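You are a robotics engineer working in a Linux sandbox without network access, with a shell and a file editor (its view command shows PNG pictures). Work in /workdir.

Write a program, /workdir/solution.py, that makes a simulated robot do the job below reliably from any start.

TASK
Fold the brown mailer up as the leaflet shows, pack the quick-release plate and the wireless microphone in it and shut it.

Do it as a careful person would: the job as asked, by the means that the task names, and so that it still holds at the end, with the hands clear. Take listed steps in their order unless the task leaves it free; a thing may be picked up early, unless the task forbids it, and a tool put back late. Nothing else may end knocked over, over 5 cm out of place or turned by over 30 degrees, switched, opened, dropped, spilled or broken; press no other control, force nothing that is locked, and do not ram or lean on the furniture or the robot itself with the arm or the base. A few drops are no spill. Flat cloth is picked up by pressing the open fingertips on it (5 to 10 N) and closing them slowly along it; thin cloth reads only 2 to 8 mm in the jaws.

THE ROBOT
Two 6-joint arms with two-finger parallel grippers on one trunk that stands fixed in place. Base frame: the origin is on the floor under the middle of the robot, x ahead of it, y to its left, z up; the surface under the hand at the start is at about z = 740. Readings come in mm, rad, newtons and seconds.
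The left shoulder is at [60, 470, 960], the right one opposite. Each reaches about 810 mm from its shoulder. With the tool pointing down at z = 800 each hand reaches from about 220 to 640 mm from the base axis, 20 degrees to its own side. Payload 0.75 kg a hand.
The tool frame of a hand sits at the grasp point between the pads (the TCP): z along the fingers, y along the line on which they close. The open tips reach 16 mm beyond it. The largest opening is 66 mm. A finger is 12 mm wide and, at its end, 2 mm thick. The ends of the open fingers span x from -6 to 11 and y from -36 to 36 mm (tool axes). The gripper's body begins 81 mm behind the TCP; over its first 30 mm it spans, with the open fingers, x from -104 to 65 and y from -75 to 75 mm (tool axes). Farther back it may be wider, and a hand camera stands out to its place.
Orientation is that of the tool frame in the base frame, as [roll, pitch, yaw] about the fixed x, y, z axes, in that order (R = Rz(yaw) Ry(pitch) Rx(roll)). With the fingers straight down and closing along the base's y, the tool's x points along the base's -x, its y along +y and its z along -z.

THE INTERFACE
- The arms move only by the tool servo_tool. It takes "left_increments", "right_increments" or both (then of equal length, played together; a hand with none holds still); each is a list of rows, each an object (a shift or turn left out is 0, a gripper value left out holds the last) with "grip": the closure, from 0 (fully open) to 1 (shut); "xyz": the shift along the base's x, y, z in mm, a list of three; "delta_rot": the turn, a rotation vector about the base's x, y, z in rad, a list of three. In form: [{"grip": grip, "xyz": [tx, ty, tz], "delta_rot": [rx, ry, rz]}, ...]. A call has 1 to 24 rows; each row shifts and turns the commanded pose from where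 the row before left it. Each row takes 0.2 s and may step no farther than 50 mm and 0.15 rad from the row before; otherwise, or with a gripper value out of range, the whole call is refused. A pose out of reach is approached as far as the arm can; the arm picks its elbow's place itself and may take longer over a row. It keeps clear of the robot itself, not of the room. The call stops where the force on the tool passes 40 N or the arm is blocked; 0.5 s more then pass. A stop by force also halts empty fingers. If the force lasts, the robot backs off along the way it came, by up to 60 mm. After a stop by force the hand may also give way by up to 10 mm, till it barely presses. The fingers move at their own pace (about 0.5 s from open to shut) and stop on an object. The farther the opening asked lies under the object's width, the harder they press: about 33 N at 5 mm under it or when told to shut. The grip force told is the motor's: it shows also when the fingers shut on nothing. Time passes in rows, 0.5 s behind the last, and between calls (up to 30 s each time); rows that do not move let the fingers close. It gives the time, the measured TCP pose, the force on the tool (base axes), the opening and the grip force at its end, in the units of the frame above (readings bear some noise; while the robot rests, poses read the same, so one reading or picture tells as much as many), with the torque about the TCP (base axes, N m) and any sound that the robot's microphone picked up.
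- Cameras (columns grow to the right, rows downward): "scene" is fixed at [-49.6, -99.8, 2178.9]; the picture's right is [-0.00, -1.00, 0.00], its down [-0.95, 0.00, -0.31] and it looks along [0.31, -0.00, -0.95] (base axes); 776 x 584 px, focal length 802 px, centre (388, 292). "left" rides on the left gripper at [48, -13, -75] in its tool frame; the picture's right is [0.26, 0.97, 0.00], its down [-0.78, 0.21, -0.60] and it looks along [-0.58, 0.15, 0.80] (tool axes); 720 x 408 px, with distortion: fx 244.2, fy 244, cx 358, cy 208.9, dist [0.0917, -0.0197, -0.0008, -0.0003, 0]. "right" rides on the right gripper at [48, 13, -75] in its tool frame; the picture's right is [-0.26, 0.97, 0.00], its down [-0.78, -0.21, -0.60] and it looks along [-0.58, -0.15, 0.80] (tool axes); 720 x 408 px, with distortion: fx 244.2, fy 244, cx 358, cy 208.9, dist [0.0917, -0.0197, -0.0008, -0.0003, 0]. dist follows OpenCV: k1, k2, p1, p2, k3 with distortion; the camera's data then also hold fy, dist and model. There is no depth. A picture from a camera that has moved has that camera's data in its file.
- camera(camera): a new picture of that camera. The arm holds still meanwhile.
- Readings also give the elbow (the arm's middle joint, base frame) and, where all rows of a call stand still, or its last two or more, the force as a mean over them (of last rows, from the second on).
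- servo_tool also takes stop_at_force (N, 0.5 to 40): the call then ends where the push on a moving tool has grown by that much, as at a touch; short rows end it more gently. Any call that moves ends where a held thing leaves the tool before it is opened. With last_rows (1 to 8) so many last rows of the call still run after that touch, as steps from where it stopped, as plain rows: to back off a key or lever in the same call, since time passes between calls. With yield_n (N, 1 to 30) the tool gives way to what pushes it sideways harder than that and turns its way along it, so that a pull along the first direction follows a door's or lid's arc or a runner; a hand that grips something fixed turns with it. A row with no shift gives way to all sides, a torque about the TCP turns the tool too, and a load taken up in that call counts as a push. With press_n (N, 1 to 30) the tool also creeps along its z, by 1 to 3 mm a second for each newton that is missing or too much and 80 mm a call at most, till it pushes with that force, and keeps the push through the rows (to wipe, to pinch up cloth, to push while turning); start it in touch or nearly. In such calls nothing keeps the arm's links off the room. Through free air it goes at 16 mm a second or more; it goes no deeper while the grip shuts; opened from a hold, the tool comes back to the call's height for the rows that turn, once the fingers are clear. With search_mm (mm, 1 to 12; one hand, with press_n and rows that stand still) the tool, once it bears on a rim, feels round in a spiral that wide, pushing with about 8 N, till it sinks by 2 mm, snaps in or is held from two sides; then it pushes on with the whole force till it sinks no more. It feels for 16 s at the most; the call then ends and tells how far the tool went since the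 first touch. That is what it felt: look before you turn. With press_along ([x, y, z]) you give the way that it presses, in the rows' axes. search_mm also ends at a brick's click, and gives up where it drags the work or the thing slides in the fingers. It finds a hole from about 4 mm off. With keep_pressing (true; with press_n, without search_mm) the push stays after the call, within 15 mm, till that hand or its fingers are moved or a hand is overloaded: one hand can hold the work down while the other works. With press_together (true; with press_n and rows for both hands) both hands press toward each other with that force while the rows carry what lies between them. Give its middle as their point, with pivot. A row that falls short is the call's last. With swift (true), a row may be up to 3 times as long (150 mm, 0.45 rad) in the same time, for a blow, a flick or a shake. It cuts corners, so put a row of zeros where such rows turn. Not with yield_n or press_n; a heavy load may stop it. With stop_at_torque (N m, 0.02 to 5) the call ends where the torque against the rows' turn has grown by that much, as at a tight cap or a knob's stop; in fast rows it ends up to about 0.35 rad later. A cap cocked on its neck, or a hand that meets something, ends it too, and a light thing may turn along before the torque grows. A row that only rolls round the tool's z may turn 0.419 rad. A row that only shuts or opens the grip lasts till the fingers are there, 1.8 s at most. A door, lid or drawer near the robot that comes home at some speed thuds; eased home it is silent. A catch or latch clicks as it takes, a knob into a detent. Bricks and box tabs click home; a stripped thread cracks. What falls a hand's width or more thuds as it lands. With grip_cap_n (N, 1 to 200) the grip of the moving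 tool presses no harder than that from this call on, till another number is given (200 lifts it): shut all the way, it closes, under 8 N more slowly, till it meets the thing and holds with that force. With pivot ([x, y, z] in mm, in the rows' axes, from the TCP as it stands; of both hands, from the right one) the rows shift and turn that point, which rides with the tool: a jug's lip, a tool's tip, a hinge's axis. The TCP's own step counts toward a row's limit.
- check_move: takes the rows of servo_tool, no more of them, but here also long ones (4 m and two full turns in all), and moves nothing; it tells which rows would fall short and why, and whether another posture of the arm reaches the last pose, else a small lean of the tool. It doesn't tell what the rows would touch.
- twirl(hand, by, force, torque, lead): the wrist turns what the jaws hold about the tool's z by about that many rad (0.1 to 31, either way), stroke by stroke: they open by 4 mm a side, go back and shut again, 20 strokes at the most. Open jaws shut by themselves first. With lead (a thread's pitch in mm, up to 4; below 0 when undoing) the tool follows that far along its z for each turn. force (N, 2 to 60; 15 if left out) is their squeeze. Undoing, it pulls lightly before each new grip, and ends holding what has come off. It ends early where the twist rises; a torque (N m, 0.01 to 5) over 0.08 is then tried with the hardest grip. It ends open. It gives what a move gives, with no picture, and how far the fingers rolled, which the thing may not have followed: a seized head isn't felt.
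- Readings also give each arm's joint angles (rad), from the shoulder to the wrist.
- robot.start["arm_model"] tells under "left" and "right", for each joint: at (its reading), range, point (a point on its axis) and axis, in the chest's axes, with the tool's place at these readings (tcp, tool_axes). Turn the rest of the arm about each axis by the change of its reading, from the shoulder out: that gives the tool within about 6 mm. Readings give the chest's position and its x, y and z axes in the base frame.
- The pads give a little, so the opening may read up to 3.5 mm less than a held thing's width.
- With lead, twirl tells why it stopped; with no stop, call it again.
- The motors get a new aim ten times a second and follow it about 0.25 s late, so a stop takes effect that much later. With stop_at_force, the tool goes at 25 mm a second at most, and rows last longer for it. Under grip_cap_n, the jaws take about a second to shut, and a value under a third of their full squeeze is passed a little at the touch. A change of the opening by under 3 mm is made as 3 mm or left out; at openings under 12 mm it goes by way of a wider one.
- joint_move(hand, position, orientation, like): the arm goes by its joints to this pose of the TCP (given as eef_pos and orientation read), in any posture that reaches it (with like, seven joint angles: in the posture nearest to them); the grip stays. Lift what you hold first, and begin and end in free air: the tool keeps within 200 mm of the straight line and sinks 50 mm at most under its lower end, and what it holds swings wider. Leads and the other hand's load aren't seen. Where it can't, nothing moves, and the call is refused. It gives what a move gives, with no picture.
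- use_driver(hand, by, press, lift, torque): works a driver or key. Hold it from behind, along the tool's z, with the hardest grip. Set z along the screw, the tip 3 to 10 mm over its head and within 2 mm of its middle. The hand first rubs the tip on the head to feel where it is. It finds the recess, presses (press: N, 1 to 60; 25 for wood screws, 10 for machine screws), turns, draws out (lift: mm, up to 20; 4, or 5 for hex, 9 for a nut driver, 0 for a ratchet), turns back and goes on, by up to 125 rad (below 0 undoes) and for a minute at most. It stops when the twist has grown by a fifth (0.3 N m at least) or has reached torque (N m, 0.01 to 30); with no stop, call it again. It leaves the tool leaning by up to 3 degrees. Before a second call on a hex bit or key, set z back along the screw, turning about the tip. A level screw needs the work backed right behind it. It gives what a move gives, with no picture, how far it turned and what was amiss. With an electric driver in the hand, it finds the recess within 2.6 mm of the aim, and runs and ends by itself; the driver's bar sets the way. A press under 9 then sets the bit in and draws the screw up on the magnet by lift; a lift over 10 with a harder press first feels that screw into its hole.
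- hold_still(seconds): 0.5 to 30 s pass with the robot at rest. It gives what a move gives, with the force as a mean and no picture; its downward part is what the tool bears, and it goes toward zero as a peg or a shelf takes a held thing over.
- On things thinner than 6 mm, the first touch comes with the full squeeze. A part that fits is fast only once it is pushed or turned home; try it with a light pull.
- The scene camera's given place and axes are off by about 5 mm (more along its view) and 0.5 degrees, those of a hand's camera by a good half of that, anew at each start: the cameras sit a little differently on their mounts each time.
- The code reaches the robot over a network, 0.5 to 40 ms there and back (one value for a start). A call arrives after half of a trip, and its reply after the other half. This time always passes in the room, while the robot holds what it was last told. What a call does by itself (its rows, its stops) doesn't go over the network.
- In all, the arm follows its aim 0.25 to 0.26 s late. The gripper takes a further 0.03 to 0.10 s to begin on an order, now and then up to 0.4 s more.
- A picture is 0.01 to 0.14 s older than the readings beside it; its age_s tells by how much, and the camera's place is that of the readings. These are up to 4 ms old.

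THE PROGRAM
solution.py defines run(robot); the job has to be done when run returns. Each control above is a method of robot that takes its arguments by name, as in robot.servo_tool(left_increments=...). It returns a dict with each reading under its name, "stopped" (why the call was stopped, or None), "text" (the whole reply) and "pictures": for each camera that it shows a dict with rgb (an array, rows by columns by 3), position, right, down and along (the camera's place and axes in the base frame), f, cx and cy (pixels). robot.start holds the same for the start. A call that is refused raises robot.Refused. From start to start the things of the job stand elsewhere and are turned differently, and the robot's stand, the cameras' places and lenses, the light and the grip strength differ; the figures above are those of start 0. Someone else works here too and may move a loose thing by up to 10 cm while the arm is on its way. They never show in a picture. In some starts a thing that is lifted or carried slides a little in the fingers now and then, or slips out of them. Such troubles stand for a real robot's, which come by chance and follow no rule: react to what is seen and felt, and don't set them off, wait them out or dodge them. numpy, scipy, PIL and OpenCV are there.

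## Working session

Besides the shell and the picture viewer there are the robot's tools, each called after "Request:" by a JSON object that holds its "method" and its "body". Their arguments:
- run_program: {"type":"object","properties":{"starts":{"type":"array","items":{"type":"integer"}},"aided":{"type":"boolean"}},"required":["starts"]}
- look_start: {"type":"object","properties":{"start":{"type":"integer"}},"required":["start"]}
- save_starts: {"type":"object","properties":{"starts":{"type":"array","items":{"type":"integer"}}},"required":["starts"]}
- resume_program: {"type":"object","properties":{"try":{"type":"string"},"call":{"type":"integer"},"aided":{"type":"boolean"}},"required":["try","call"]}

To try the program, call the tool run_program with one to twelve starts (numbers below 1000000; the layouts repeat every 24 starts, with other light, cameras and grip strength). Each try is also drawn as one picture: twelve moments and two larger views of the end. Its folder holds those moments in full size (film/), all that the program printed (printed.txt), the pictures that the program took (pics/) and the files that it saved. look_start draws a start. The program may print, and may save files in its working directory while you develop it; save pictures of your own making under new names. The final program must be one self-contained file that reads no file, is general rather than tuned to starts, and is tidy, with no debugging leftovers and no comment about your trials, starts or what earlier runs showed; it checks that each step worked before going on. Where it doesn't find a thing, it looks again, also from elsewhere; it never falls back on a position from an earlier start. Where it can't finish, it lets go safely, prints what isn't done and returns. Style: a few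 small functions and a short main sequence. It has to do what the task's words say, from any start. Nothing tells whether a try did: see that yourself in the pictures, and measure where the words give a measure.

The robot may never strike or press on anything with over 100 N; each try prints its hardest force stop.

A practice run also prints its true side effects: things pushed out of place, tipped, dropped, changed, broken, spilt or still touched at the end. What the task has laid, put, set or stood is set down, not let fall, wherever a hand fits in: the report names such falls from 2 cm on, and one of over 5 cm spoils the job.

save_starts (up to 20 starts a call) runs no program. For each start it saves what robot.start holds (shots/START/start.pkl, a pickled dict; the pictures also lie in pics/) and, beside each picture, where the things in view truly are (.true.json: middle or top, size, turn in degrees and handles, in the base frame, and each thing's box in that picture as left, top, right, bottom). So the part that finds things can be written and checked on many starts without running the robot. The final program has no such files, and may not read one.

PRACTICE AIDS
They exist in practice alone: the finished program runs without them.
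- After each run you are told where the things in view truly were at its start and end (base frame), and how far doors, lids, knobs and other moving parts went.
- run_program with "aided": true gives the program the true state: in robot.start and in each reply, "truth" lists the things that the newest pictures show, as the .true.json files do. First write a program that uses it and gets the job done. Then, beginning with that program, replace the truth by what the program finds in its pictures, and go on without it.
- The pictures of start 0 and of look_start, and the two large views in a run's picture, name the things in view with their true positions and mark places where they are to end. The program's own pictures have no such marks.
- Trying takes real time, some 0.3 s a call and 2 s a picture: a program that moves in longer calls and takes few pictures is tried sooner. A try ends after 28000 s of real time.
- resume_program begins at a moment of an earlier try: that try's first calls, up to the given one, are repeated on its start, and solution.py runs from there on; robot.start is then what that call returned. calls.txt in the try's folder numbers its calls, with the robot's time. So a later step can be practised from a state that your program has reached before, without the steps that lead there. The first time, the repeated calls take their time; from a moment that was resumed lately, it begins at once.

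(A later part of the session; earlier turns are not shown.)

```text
truly, parts that move: brown mailer left inner wall turns from 90 (shut) to 0 (open) degrees: 0 at the start, 0 to 109.5 on the way, 99.6 at the end; brown mailer left wall top turns from 90 (shut) to 0 (open) degrees: 0 at the start, 0 to 98.3 on the way, 79.6 at the end; brown mailer left outer wall turns from 90 (shut) to 0 (open) degrees: 0 at the start, -0.1 to 90.4 on the way, 89.7 at the end; brown mailer left front ear turns from 90 (shut) to 0 (open) degrees: -0 at the start, -16.8 to 170.3 on the way, 89.6 at the end; brown mailer left back ear turns from 90 (shut) to 0 (open) degrees: 0 at the start, -16.7 to 165.4 on the way, 89.6 at the end; brown mailer right outer wall turns from 90 (shut) to 0 (open) degrees: 0 at the start, -0.1 to 95.8 on the way, 89.6 at the end; brown mailer right back ear turns from 90 (shut) to 0 (open) degrees: 0 at the start, -16.9 to 162 on the way, 89.5 at the end; brown mailer right wall top turns from 90 (shut) to 0 (open) degrees: 0 at the start, 0 to 98.1 on the way, 80.5 at the end
The mailer is folded, packed and shut.

start 603: the program ran to its end; ended at 961 s after 570 calls; force stops 0; side effects: none; picture: runs/097_start603/film.png
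truly, at the start (base frame, mm): brown mailer middle [323.0, -104.0, 741.0], turned -87.0 degrees; quick-release plate middle [510.0, 250.0, 748.0], turned -156.0 degrees; brown mailer inside top [327.0, -104.0, 743.0], turned -87.0 degrees; wireless microphone middle [474.0, -288.0, 749.0], turned -93.0 degrees; brown mailer left inner wall middle [312.0, 95.0, 741.0], turned to 0.0 degrees (shut 90.0, open 0.0); brown mailer left wall top middle [314.0, 61.0, 741.0], turned to 0.0 degrees (shut 90.0, open 0.0); brown mailer left outer wall middle [316.0, 26.0, 741.0], turned to 0.0 degrees (shut 90.0, open 0.0); brown mailer left back ear middle [408.0, 23.0, 741.0], turned to 0.0 degrees (shut 90.0, open 0.0); brown mailer right back ear middle [421.0, -221.0, 741.0], turned to 0.0 degrees (shut 90.0, open 0.0); brown mailer right lid wing middle [514.0, -204.0, 741.0], turned to 0.0 degrees (shut 90.0, open 0.0); brown mailer right wall top middle [331.0, -268.0, 741.0], turned to 0.0 degrees (shut 90.0, open 0.0); brown mailer left front ear middle [224.0, 13.0, 741.0], turned to -0.0 degrees (shut 90.0, open 0.0); brown mailer right outer wall middle [330.0, -234.0, 741.0], turned to 0.0 degrees (shut 90.0, open 0.0); brown mailer right inner wall middle [333.0, -303.0, 741.0], turned to 0.0 degrees (shut 90.0, open 0.0); brown mailer left lid wing middle [502.0, 16.0, 741.0], turned to 0.0 degrees (shut 90.0, open 0.0); brown mailer back wall middle [416.0, -99.0, 741.0], turned to -0.0 degrees (shut 90.0, open 0.0)
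truly, at the end (base frame, mm): brown mailer middle [365.0, -7.0, 741.0], turned -92.0 degrees; brown mailer right wall top middle [361.0, -103.0, 805.0], turned to 80.7 degrees (shut 90.0, open 0.0); brown mailer right outer wall middle [361.0, -106.0, 773.0], turned to 89.6 degrees (shut 90.0, open 0.0); brown mailer right inner wall middle [362.0, -99.0, 775.0], turned to 98.6 degrees (shut 90.0, open 0.0); brown mailer left wall top middle [368.0, 88.0, 805.0], turned to 79.5 degrees (shut 90.0, open 0.0); brown mailer left outer wall middle [368.0, 91.0, 773.0], turned to 89.7 degrees (shut 90.0, open 0.0); brown mailer left inner wall middle [368.0, 84.0, 775.0], turned to 99.7 degrees (shut 90.0, open 0.0); brown mailer left lid wing middle [368.0, 80.0, 779.0], turned to 89.1 degrees (shut 90.0, open 0.0); brown mailer lid middle [365.0, -7.0, 802.0], turned to 91.4 degrees (shut 90.0, open 0.0); brown mailer front wall middle [303.0, -5.0, 773.0], turned to 89.3 degrees (shut 90.0, open 0.0); brown mailer tuck flap middle [306.0, -5.0, 772.0], turned to 88.1 degrees (shut 90.0, open 0.0); brown mailer back wall middle [426.0, -10.0, 773.0], turned to 90.8 degrees (shut 90.0, open 0.0); leaflet middle [701.0, -414.0, 873.0], turned -96.0 degrees
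truly, parts that move: brown mailer left inner wall turns from 90 (shut) to 0 (open) degrees: 0 at the start, 0 to 108.7 on the way, 99.7 at the end; brown mailer left wall top turns from 90 (shut) to 0 (open) degrees: 0 at the start, 0 to 98.2 on the way, 79.5 at the end; brown mailer left outer wall turns from 90 (shut) to 0 (open) degrees: 0 at the start, -0.1 to 90.4 on the way, 89.7 at the end; brown mailer left back ear turns from 90 (shut) to 0 (open) degrees: 0 at the start, -17 to 164.8 on the way, 89.6 at the end; brown mailer right back ear turns from 90 (shut) to 0 (open) degrees: 0 at the start, -17.3 to 165.6 on the way, 89.5 at the end; brown mailer right lid wing turns from 90 (shut) to 0 (open) degrees: 0 at the start, -0.4 to 105.9 on the way, 89.1 at the end; brown mailer right wall top turns from 90 (shut) to 0 (open) degrees: 0 at the start, 0 to 98.3 on the way, 80.7 at the end; brown mailer left front ear turns from 90 (shut) to 0 (open) degrees: -0 at the start, -16.7 to 169.7 on the way, 89.6 at the end
The mailer is folded, packed and shut.

start 604: the program ran to its end; ended at 928 s after 549 calls; force stops 0; side effects: none; picture: runs/097_start604/film.png
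truly, at the start (base frame, mm): brown mailer middle [281.0, -4.0, 741.0], turned -73.0 degrees; quick-release plate middle [632.0, 256.0, 748.0], turned 3.0 degrees; brown mailer inside top [285.0, -3.0, 743.0], turned -73.0 degrees; wireless microphone middle [381.0, -326.0, 749.0], turned -113.0 degrees; brown mailer right inner wall middle [338.0, -195.0, 741.0], turned to 0.0 degrees (shut 90.0, open 0.0); brown mailer right wall top middle [329.0, -162.0, 741.0], turned to 0.0 degrees (shut 90.0, open 0.0); brown mailer right outer wall middle [319.0, -129.0, 741.0], turned to 0.0 degrees (shut 90.0, open 0.0); brown mailer right back ear middle [404.0, -95.0, 741.0], turned to 0.0 degrees (shut 90.0, open 0.0); brown mailer right front ear middle [228.0, -148.0, 741.0], turned to -0.0 degrees (shut 90.0, open 0.0); brown mailer right lid wing middle [491.0, -57.0, 741.0], turned to 0.0 degrees (shut 90.0, open 0.0); brown mailer back wall middle [371.0, 22.0, 741.0], turned to -0.0 degrees (shut 90.0, open 0.0); brown mailer front wall middle [193.0, -31.0, 741.0], turned to 0.0 degrees (shut 90.0, open 0.0); brown mailer lid middle [458.0, 48.0, 741.0], turned to -0.0 degrees (shut 90.0, open 0.0); folded teal t-shirt middle [329.0, 1009.0, 771.0], turned -89.0 degrees; brown mailer tuck flap middle [542.0, 74.0, 741.0], turned to -0.0 degrees (shut 90.0, open 0.0); folded teal t-shirt middle [320.0, 1012.0, 750.0], turned -91.0 degrees
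truly, at the end (base frame, mm): brown mailer middle [359.0, -3.0, 741.0], turned -92.0 degrees; brown mailer right wall top middle [357.0, -98.0, 805.0], turned to 80.4 degrees (shut 90.0, open 0.0); brown mailer right outer wall middle [357.0, -102.0, 773.0], turned to 89.6 degrees (shut 90.0, open 0.0); brown mailer left wall top middle [362.0, 92.0, 805.0], turned to 79.5 degrees (shut 90.0, open 0.0); brown mailer right inner wall middle [357.0, -94.0, 775.0], turned to 98.8 degrees (shut 90.0, open 0.0); brown mailer left outer wall middle [362.0, 95.0, 773.0], turned to 89.7 degrees (shut 90.0, open 0.0); brown mailer left inner wall middle [362.0, 88.0, 775.0], turned to 99.7 degrees (shut 90.0, open 0.0); brown mailer left lid wing middle [363.0, 84.0, 779.0], turned to 89.1 degrees (shut 90.0, open 0.0); brown mailer lid middle [360.0, -3.0, 802.0], turned to 91.4 degrees (shut 90.0, open 0.0); brown mailer front wall middle [297.0, -1.0, 773.0], turned to 89.2 degrees (shut 90.0, open 0.0); brown mailer back wall middle [420.0, -5.0, 773.0], turned to 90.8 degrees (shut 90.0, open 0.0); leaflet middle [731.0, -397.0, 873.0], turned -92.0 degrees
truly, parts that move: brown mailer right inner wall turns from 90 (shut) to 0 (open) degrees: 0 at the start, 0 to 108 on the way, 98.8 at the end; brown mailer right wall top turns from 90 (shut) to 0 (open) degrees: 0 at the start, 0 to 94.6 on the way, 80.4 at the end; brown mailer right outer wall turns from 90 (shut) to 0 (open) degrees: 0 at the start, -0.5 to 95.7 on the way, 89.6 at the end; brown mailer right back ear turns from 90 (shut) to 0 (open) degrees: 0 at the start, -17.1 to 162.9 on the way, 89.6 at the end; brown mailer right front ear turns from 90 (shut) to 0 (open) degrees: -0 at the start,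 -16.9 to 170.3 on the way, 89.5 at the end; brown mailer right lid wing turns from 90 (shut) to 0 (open) degrees: 0 at the start, 0 to 106.5 on the way, 89.1 at the end; brown mailer back wall turns from 90 (shut) to 0 (open) degrees: -0 at the start, -0.4 to 138.4 on the way, 90.8 at the end; brown mailer front wall turns from 90 (shut) to 0 (open) degrees: 0 at the start, 0 to 139.7 on the way, 89.2 at the end
The mailer is folded, packed and shut.

start 605: the program ran to its end; ended at 993 s after 588 calls; force stops 0; side effects: none; picture: runs/097_start605/film.png
truly, at the start (base frame, mm): brown mailer middle [357.0, 32.0, 741.0], turned -96.0 degrees; quick-release plate middle [603.0, 225.0, 748.0], turned 65.0 degrees; brown mailer inside top [361.0, 32.0, 743.0], turned -96.0 degrees; wireless microphone middle [421.0, -225.0, 749.0], turned 139.0 degrees; brown mailer right outer wall middle [343.0, -97.0, 741.0], turned to 0.0 degrees (shut 90.0, open 0.0); brown mailer right wall top middle [340.0, -132.0, 741.0], turned to 0.0 degrees (shut 90.0, open 0.0); brown mailer right inner wall middle [336.0, -166.0, 741.0], turned to 0.0 degrees (shut 90.0, open 0.0); brown mailer right front ear middle [253.0, -80.0, 741.0], turned to -0.0 degrees (shut 90.0, open 0.0); brown mailer right back ear middle [435.0, -99.0, 741.0], turned to 0.0 degrees (shut 90.0, open 0.0); brown mailer front wall middle [265.0, 42.0, 741.0], turned to 0.0 degrees (shut 90.0, open 0.0); brown mailer back wall middle [450.0, 22.0, 741.0], turned to -0.0 degrees (shut 90.0, open 0.0); brown mailer right lid wing middle [530.0, -97.0, 741.0], turned to 0.0 degrees (shut 90.0, open 0.0); brown mailer lid middle [540.0, 13.0, 741.0], turned to -0.0 degrees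 (shut 90.0, open 0.0); brown mailer left outer wall middle [371.0, 161.0, 741.0], turned to 0.0 degrees (shut 90.0, open 0.0); brown mailer left front ear middle [279.0, 164.0, 741.0], turned to -0.0 degrees (shut 90.0, open 0.0); brown mailer left back ear middle [461.0, 144.0, 741.0], turned to 0.0 degrees (shut 90.0, open 0.0)
truly, at the end (base frame, mm): brown mailer middle [363.0, -11.0, 741.0], turned -87.0 degrees; brown mailer right wall top middle [367.0, -106.0, 805.0], turned to 81.3 degrees (shut 90.0, open 0.0); brown mailer right outer wall middle [367.0, -109.0, 773.0], turned to 89.6 degrees (shut 90.0, open 0.0); brown mailer right inner wall middle [367.0, -102.0, 775.0], turned to 97.9 degrees (shut 90.0, open 0.0); brown mailer left wall top middle [358.0, 84.0, 805.0], turned to 79.6 degrees (shut 90.0, open 0.0); brown mailer left outer wall middle [358.0, 87.0, 773.0], turned to 89.7 degrees (shut 90.0, open 0.0); brown mailer left inner wall middle [358.0, 80.0, 775.0], turned to 99.7 degrees (shut 90.0, open 0.0); brown mailer left lid wing middle [359.0, 76.0, 779.0], turned to 89.0 degrees (shut 90.0, open 0.0); brown mailer lid middle [363.0, -11.0, 802.0], turned to 91.3 degrees (shut 90.0, open 0.0); brown mailer front wall middle [301.0, -14.0, 773.0], turned to 89.2 degrees (shut 90.0, open 0.0); brown mailer back wall middle [424.0, -8.0, 773.0], turned to 90.9 degrees (shut 90.0, open 0.0)
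truly, parts that move: brown mailer right outer wall turns from 90 (shut) to 0 (open) degrees: 0 at the start, -0.1 to 93.4 on the way, 89.6 at the end; brown mailer right wall top turns from 90 (shut) to 0 (open) degrees: 0 at the start, -0.1 to 98.1 on the way, 81.3 at the end; brown mailer right inner wall turns from 90 (shut) to 0 (open) degrees: 0 at the start, 0 to 110.3 on the way, 97.9 at the end; brown mailer right front ear turns from 90 (shut) to 0 (open) degrees: -0 at the start, -17.5 to 167.1 on the way, 89.5 at the end; brown mailer right back ear turns from 90 (shut) to 0 (open) degrees: 0 at the start, -16.8 to 165.3 on the way, 89.5 at the end; brown mailer front wall turns from 90 (shut) to 0 (open) degrees: 0 at the start, -0.9 to 138.7 on the way, 89.2 at the end; brown mailer back wall turns from 90 (shut) to 0 (open) degrees: -0 at the start, -0.3 to 139.3 on the way, 90.9 at the end; brown mailer right lid wing turns from 90 (shut) to 0 (open) degrees: 0 at the start, 0 to 103.9 on the way, 89 at the end
Backing off: the jaws have missed the card
The mailer is folded, packed and shut.

start 606: the program ran to its end; ended at 955 s after 570 calls; force stops 0; side effects: none; picture: runs/097_start606/film.png
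truly, at the start (base frame, mm): brown mailer middle [397.0, 168.0, 741.0], turned -79.0 degrees; quick-release plate middle [612.0, 410.0, 748.0], turned 121.0 degrees; brown mailer inside top [401.0, 169.0, 743.0], turned -79.0 degrees; wireless microphone middle [491.0, -298.0, 749.0], turned 47.0 degrees; brown mailer left outer wall middle [372.0, 296.0, 741.0], turned to 0.0 degrees (shut 90.0, open 0.0); brown mailer left wall top middle [365.0, 330.0, 741.0], turned to 0.0 degrees (shut 90.0, open 0.0); brown mailer left inner wall middle [359.0, 364.0, 741.0], turned to 0.0 degrees (shut 90.0, open 0.0); brown mailer left back ear middle [464.0, 306.0, 741.0], turned to 0.0 degrees (shut 90.0, open 0.0); brown mailer right front ear middle [331.0, 30.0, 741.0], turned to -0.0 degrees (shut 90.0, open 0.0); brown mailer right inner wall middle [436.0, -27.0, 741.0], turned to 0.0 degrees (shut 90.0, open 0.0); brown mailer right wall top middle [429.0, 6.0, 741.0], turned to 0.0 degrees (shut 90.0, open 0.0); brown mailer left front ear middle [284.0, 270.0, 741.0], turned to -0.0 degrees (shut 90.0, open 0.0); brown mailer right outer wall middle [423.0, 41.0, 741.0], turned to 0.0 degrees (shut 90.0, open 0.0); brown mailer back wall middle [489.0, 186.0, 741.0], turned to -0.0 degrees (shut 90.0, open 0.0); brown mailer left lid wing middle [558.0, 312.0, 741.0], turned to 0.0 degrees (shut 90.0, open 0.0); brown mailer front wall middle [306.0, 150.0, 741.0], turned to 0.0 degrees (shut 90.0, open 0.0)
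truly, at the end (base frame, mm): brown mailer middle [360.0, -5.0, 741.0], turned -91.0 degrees; brown mailer right wall top middle [359.0, -100.0, 805.0], turned to 81.2 degrees (shut 90.0, open 0.0); brown mailer right outer wall middle [359.0, -104.0, 773.0], turned to 89.6 degrees (shut 90.0, open 0.0); brown mailer right inner wall middle [359.0, -97.0, 775.0], turned to 98.0 degrees (shut 90.0, open 0.0); brown mailer left wall top middle [362.0, 90.0, 805.0], turned to 79.8 degrees (shut 90.0, open 0.0); brown mailer right lid wing middle [359.0, -93.0, 779.0], turned to 89.1 degrees (shut 90.0, open 0.0); brown mailer left outer wall middle [362.0, 93.0, 773.0], turned to 89.6 degrees (shut 90.0, open 0.0); brown mailer left inner wall middle [362.0, 86.0, 775.0], turned to 99.5 degrees (shut 90.0, open 0.0); brown mailer left lid wing middle [362.0, 82.0, 779.0], turned to 89.1 degrees (shut 90.0, open 0.0); brown mailer lid middle [361.0, -5.0, 802.0], turned to 91.1 degrees (shut 90.0, open 0.0); brown mailer front wall middle [298.0, -4.0, 773.0], turned to 89.2 degrees (shut 90.0, open 0.0); brown mailer tuck flap middle [301.0, -4.0, 772.0], turned to 88.5 degrees (shut 90.0, open 0.0); brown mailer back wall middle [421.0, -6.0, 773.0], turned to 91.1 degrees (shut 90.0, open 0.0); leaflet middle [747.0, -301.0, 873.0], turned -81.0 degrees
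truly, parts that move: brown mailer left outer wall turns from 90 (shut) to 0 (open) degrees: 0 at the start, -0.2 to 90.4 on the way, 89.6 at the end; brown mailer left wall top turns from 90 (shut) to 0 (open) degrees: 0 at the start, 0 to 98.2 on the way, 79.8 at the end; brown mailer left inner wall turns from 90 (shut) to 0 (open) degrees: 0 at the start, 0 to 109.9 on the way, 99.5 at the end; brown mailer left back ear turns from 90 (shut) to 0 (open) degrees: 0 at the start, -17.5 to 164.2 on the way, 89.6 at the end; brown mailer right front ear turns from 90 (shut) to 0 (open) degrees: -0 at the start, -16.9 to 169.8 on the way, 89.5 at the end; brown mailer right inner wall turns from 90 (shut) to 0 (open) degrees: 0 at the start, 0 to 109.4 on the way, 98 at the end; brown mailer right wall top turns from 90 (shut) to 0 (open) degrees: 0 at the start, -0.1 to 98.1 on the way, 81.2 at the end; brown mailer left front ear turns from 90 (shut) to 0 (open) degrees: -0 at the start, -15.9 to 171.1 on the way, 89.6 at the end
The mailer is folded, packed and shut.

start 607: the program ran to its end; ended at 906 s after 551 calls; force stops 0; side effects: none; picture: runs/097_start607/film.png
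truly, at the start (base frame, mm): brown mailer middle [300.0, -25.0, 741.0], turned -102.0 degrees; quick-release plate middle [489.0, 365.0, 748.0], turned -31.0 degrees; brown mailer inside top [304.0, -25.0, 743.0], turned -102.0 degrees; wireless microphone middle [382.0, -278.0, 749.0], turned 32.0 degrees; brown mailer right outer wall middle [272.0, -152.0, 741.0], turned to 0.0 degrees (shut 90.0, open 0.0); brown mailer right back ear middle [363.0, -164.0, 741.0], turned to 0.0 degrees (shut 90.0, open 0.0); brown mailer right wall top middle [265.0, -186.0, 741.0], turned to 0.0 degrees (shut 90.0, open 0.0); brown mailer right inner wall middle [258.0, -219.0, 741.0], turned to 0.0 degrees (shut 90.0, open 0.0); brown mailer right front ear middle [184.0, -125.0, 741.0], turned to -0.0 degrees (shut 90.0, open 0.0); brown mailer back wall middle [391.0, -44.0, 741.0], turned to -0.0 degrees (shut 90.0, open 0.0); brown mailer right lid wing middle [458.0, -172.0, 741.0], turned to 0.0 degrees (shut 90.0, open 0.0); brown mailer left front ear middle [236.0, 115.0, 741.0], turned to -0.0 degrees (shut 90.0, open 0.0); brown mailer left outer wall middle [327.0, 103.0, 741.0], turned to 0.0 degrees (shut 90.0, open 0.0); brown mailer left wall top middle [335.0, 137.0, 741.0], turned to 0.0 degrees (shut 90.0, open 0.0); brown mailer left inner wall middle [342.0, 170.0, 741.0], turned to 0.0 degrees (shut 90.0, open 0.0); brown mailer front wall middle [209.0, -5.0, 741.0], turned to 0.0 degrees (shut 90.0, open 0.0)
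truly, at the end (base frame, mm): brown mailer middle [352.0, 3.0, 741.0], turned -91.0 degrees; brown mailer left wall top middle [354.0, 98.0, 805.0], turned to 80.0 degrees (shut 90.0, open 0.0); brown mailer right wall top middle [351.0, -92.0, 805.0], turned to 81.2 degrees (shut 90.0, open 0.0); brown mailer left outer wall middle [354.0, 101.0, 773.0], turned to 89.6 degrees (shut 90.0, open 0.0); brown mailer right outer wall middle [351.0, -96.0, 773.0], turned to 89.6 degrees (shut 90.0, open 0.0); brown mailer left inner wall middle [354.0, 94.0, 775.0], turned to 99.2 degrees (shut 90.0, open 0.0); brown mailer left lid wing middle [355.0, 90.0, 779.0], turned to 89.1 degrees (shut 90.0, open 0.0); brown mailer right inner wall middle [351.0, -89.0, 775.0], turned to 98.1 degrees (shut 90.0, open 0.0); brown mailer right lid wing middle [351.0, -85.0, 779.0], turned to 89.1 degrees (shut 90.0, open 0.0); leaflet middle [677.0, -273.0, 873.0], turned -106.0 degrees; brown mailer lid middle [353.0, 3.0, 802.0], turned to 91.3 degrees (shut 90.0, open 0.0); brown mailer front wall middle [290.0, 4.0, 773.0], turned to 89.3 degrees (shut 90.0, open 0.0); brown mailer tuck flap middle [294.0, 4.0, 772.0], turned to 88.2 degrees (shut 90.0, open 0.0); brown mailer back wall middle [413.0, 2.0, 773.0], turned to 90.9 degrees (shut 90.0, open 0.0)
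truly, parts that move: brown mailer right outer wall turns from 90 (shut) to 0 (open) degrees: 0 at the start, -0.1 to 95.2 on the way, 89.6 at the end; brown mailer right back ear turns from 90 (shut) to 0 (open) degrees: 0 at the start, -17 to 166 on the way, 89.6 at the end; brown mailer right wall top turns from 90 (shut) to 0 (open) degrees: 0 at the start, 0 to 98.2 on the way, 81.2 at the end; brown mailer right inner wall turns from 90 (shut) to 0 (open) degrees: 0 at the start, 0 to 108.6 on the way, 98.1 at the end; brown mailer right front ear turns from 90 (shut) to 0 (open) degrees: -0 at the start, -16 to 170.2 on the way, 89.5 at the end; brown mailer back wall turns from 90 (shut) to 0 (open) degrees: -0 at the start, -0.1 to 138.1 on the way, 90.9 at the end; brown mailer right lid wing turns from 90 (shut) to 0 (open) degrees: 0 at the start, 0 to 101 on the way, 89.1 at the end; brown mailer left front ear turns from 90 (shut) to 0 (open) degrees: -0 at the start, -16.9 to 168 on the way, 89.5 at the end
The mailer is folded, packed and shut.

start 608: the program ran to its end; ended at 1059 s after 632 calls; force stops 0; side effects: none; picture: runs/097_start608/film.png
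truly, at the start (base frame, mm): brown mailer middle [442.0, -37.0, 741.0], turned 134.0 degrees; quick-release plate middle [502.0, 281.0, 748.0], turned 161.0 degrees; brown mailer inside top [440.0, -40.0, 743.0], turned 134.0 degrees; wireless microphone middle [451.0, -497.0, 749.0], turned -141.0 degrees; brown mailer left lid wing middle [386.0, -245.0, 741.0], turned to 0.0 degrees (shut 90.0, open 0.0); brown mailer left back ear middle [462.0, -189.0, 741.0], turned to 0.0 degrees (shut 90.0, open 0.0); brown mailer lid middle [310.0, -165.0, 741.0], turned to -0.0 degrees (shut 90.0, open 0.0); brown mailer tuck flap middle [247.0, -226.0, 741.0], turned to -0.0 degrees (shut 90.0, open 0.0); brown mailer back wall middle [375.0, -102.0, 741.0], turned to -0.0 degrees (shut 90.0, open 0.0); brown mailer right wall top middle [328.0, 82.0, 741.0], turned to 0.0 degrees (shut 90.0, open 0.0); brown mailer right back ear middle [291.0, -13.0, 741.0], turned to 0.0 degrees (shut 90.0, open 0.0); brown mailer right outer wall middle [352.0, 57.0, 741.0], turned to 0.0 degrees (shut 90.0, open 0.0); brown mailer right inner wall middle [304.0, 106.0, 741.0], turned to 0.0 degrees (shut 90.0, open 0.0); brown mailer left outer wall middle [533.0, -130.0, 741.0], turned to 0.0 degrees (shut 90.0, open 0.0); brown mailer left wall top middle [557.0, -155.0, 741.0], turned to 0.0 degrees (shut 90.0, open 0.0); brown mailer left inner wall middle [581.0, -180.0, 741.0], turned to 0.0 degrees (shut 90.0, open 0.0)
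truly, at the end (base frame, mm): brown mailer right wall top middle [361.0, -94.0, 805.0], turned to 81.3 degrees (shut 90.0, open 0.0); brown mailer left wall top middle [369.0, 96.0, 805.0], turned to 80.6 degrees (shut 90.0, open 0.0); brown mailer right outer wall middle [361.0, -97.0, 773.0], turned to 89.6 degrees (shut 90.0, open 0.0); brown mailer left outer wall middle [369.0, 100.0, 773.0], turned to 89.6 degrees (shut 90.0, open 0.0); brown mailer right inner wall middle [361.0, -90.0, 775.0], turned to 98.0 degrees (shut 90.0, open 0.0); brown mailer left inner wall middle [368.0, 93.0, 775.0], turned to 98.7 degrees (shut 90.0, open 0.0); brown mailer right lid wing middle [362.0, -86.0, 779.0], turned to 89.1 degrees (shut 90.0, open 0.0); brown mailer left lid wing middle [369.0, 88.0, 779.0], turned to 89.1 degrees (shut 90.0, open 0.0); brown mailer lid middle [366.0, 1.0, 802.0], turned to 91.5 degrees (shut 90.0, open 0.0); brown mailer front wall middle [303.0, 4.0, 773.0], turned to 89.3 degrees (shut 90.0, open 0.0); brown mailer tuck flap middle [306.0, 4.0, 772.0], turned to 88.1 degrees (shut 90.0, open 0.0); brown mailer back wall middle [426.0, -1.0, 773.0], turned to 90.8 degrees (shut 90.0, open 0.0); leaflet middle [714.0, -486.0, 873.0], turned -93.0 degrees
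truly, parts that move: brown mailer left lid wing turns from 90 (shut) to 0 (open) degrees: 0 at the start, 0 to 104 on the way, 89.1 at the end; brown mailer left back ear turns from 90 (shut) to 0 (open) degrees: 0 at the start, -16.7 to 164 on the way, 89.5 at the end; brown mailer lid turns from 90 (shut) to 0 (open) degrees: -0 at the start, -2.1 to 91.5 on the way, 91.5 at the end; brown mailer tuck flap turns from 90 (shut) to 0 (open) degrees: -0 at the start, -0 to 115.8 on the way, 88.1 at the end; brown mailer back wall turns from 90 (shut) to 0 (open) degrees: -0 at the start, -0.4 to 138.7 on the way, 90.8 at the end; brown mailer right wall top turns from 90 (shut) to 0 (open) degrees: 0 at the start, -0.3 to 99.3 on the way, 81.3 at the end; brown mailer right back ear turns from 90 (shut) to 0 (open) degrees: 0 at the start, -16.8 to 164.6 on the way, 89.6 at the end; brown mailer right outer wall turns from 90 (shut) to 0 (open) degrees: 0 at the start, -0.1 to 96.7 on the way, 89.6 at the end
The mailer is folded, packed and shut.

start 609: the program ran to its end; ended at 942 s after 570 calls; force stops 0; side effects: none; picture: runs/097_start609/film.png
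truly, at the start (base frame, mm): brown mailer middle [364.0, -14.0, 741.0], turned -54.0 degrees; quick-release plate middle [484.0, 354.0, 748.0], turned -145.0 degrees; brown mailer inside top [367.0, -12.0, 743.0], turned -54.0 degrees; wireless microphone middle [557.0, -251.0, 749.0], turned -14.0 degrees; brown mailer left back ear middle [367.0, 139.0, 741.0], turned to 0.0 degrees (shut 90.0, open 0.0); brown mailer left lid wing middle [450.0, 183.0, 741.0], turned to 0.0 degrees (shut 90.0, open 0.0); brown mailer left inner wall middle [248.0, 148.0, 741.0], turned to 0.0 degrees (shut 90.0, open 0.0); brown mailer left wall top middle [268.0, 120.0, 741.0], turned to 0.0 degrees (shut 90.0, open 0.0); brown mailer right front ear middle [360.0, -167.0, 741.0], turned to -0.0 degrees (shut 90.0, open 0.0); brown mailer left outer wall middle [288.0, 91.0, 741.0], turned to 0.0 degrees (shut 90.0, open 0.0); brown mailer front wall middle [288.0, -68.0, 741.0], turned to 0.0 degrees (shut 90.0, open 0.0); brown mailer right outer wall middle [439.0, -120.0, 741.0], turned to 0.0 degrees (shut 90.0, open 0.0); brown mailer right wall top middle [460.0, -148.0, 741.0], turned to 0.0 degrees (shut 90.0, open 0.0); brown mailer back wall middle [439.0, 40.0, 741.0], turned to -0.0 degrees (shut 90.0, open 0.0); brown mailer lid middle [514.0, 93.0, 741.0], turned to -0.0 degrees (shut 90.0, open 0.0); brown mailer right inner wall middle [480.0, -176.0, 741.0], turned to 0.0 degrees (shut 90.0, open 0.0)
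truly, at the end (base frame, mm): brown mailer left wall top middle [359.0, 100.0, 805.0], turned to 81.4 degrees (shut 90.0, open 0.0); brown mailer left outer wall middle [359.0, 103.0, 773.0], turned to 89.6 degrees (shut 90.0, open 0.0); brown mailer right wall top middle [352.0, -90.0, 805.0], turned to 82.1 degrees (shut 90.0, open 0.0); brown mailer left inner wall middle [359.0, 96.0, 775.0], turned to 97.9 degrees (shut 90.0, open 0.0); brown mailer left lid wing middle [360.0, 92.0, 779.0], turned to 89.1 degrees (shut 90.0, open 0.0); brown mailer right outer wall middle [352.0, -93.0, 773.0], turned to 89.6 degrees (shut 90.0, open 0.0); brown mailer right inner wall middle [352.0, -86.0, 774.0], turned to 97.2 degrees (shut 90.0, open 0.0); brown mailer lid middle [356.0, 5.0, 802.0], turned to 91.5 degrees (shut 90.0, open 0.0); brown mailer front wall middle [294.0, 7.0, 773.0], turned to 89.3 degrees (shut 90.0, open 0.0); brown mailer tuck flap middle [297.0, 7.0, 772.0], turned to 88.1 degrees (shut 90.0, open 0.0); brown mailer back wall middle [417.0, 3.0, 773.0], turned to 90.7 degrees (shut 90.0, open 0.0); leaflet middle [770.0, -341.0, 873.0], turned -101.0 degrees
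truly, parts that move: brown mailer left back ear turns from 90 (shut) to 0 (open) degrees: 0 at the start, -16.5 to 165.6 on the way, 89.6 at the end; brown mailer left lid wing turns from 90 (shut) to 0 (open) degrees: 0 at the start, -0.2 to 103.1 on the way, 89.1 at the end; brown mailer left inner wall turns from 90 (shut) to 0 (open) degrees: 0 at the start, 0 to 109 on the way, 97.9 at the end; brown mailer left wall top turns from 90 (shut) to 0 (open) degrees: 0 at the start, 0 to 98.2 on the way, 81.4 at the end; brown mailer right front ear turns from 90 (shut) to 0 (open) degrees: -0 at the start, -16.8 to 170.7 on the way, 89.5 at the end; brown mailer left outer wall turns from 90 (shut) to 0 (open) degrees: 0 at the start, -0.1 to 90.4 on the way, 89.6 at the end; brown mailer front wall turns from 90 (shut) to 0 (open) degrees: 0 at the start, -0.9 to 139.3 on the way, 89.3 at the end; brown mailer right outer wall turns from 90 (shut) to 0 (open) degrees: 0 at the start, -0.1 to 96.1 on the way, 89.6 at the end
The mailer is folded, packed and shut.
```

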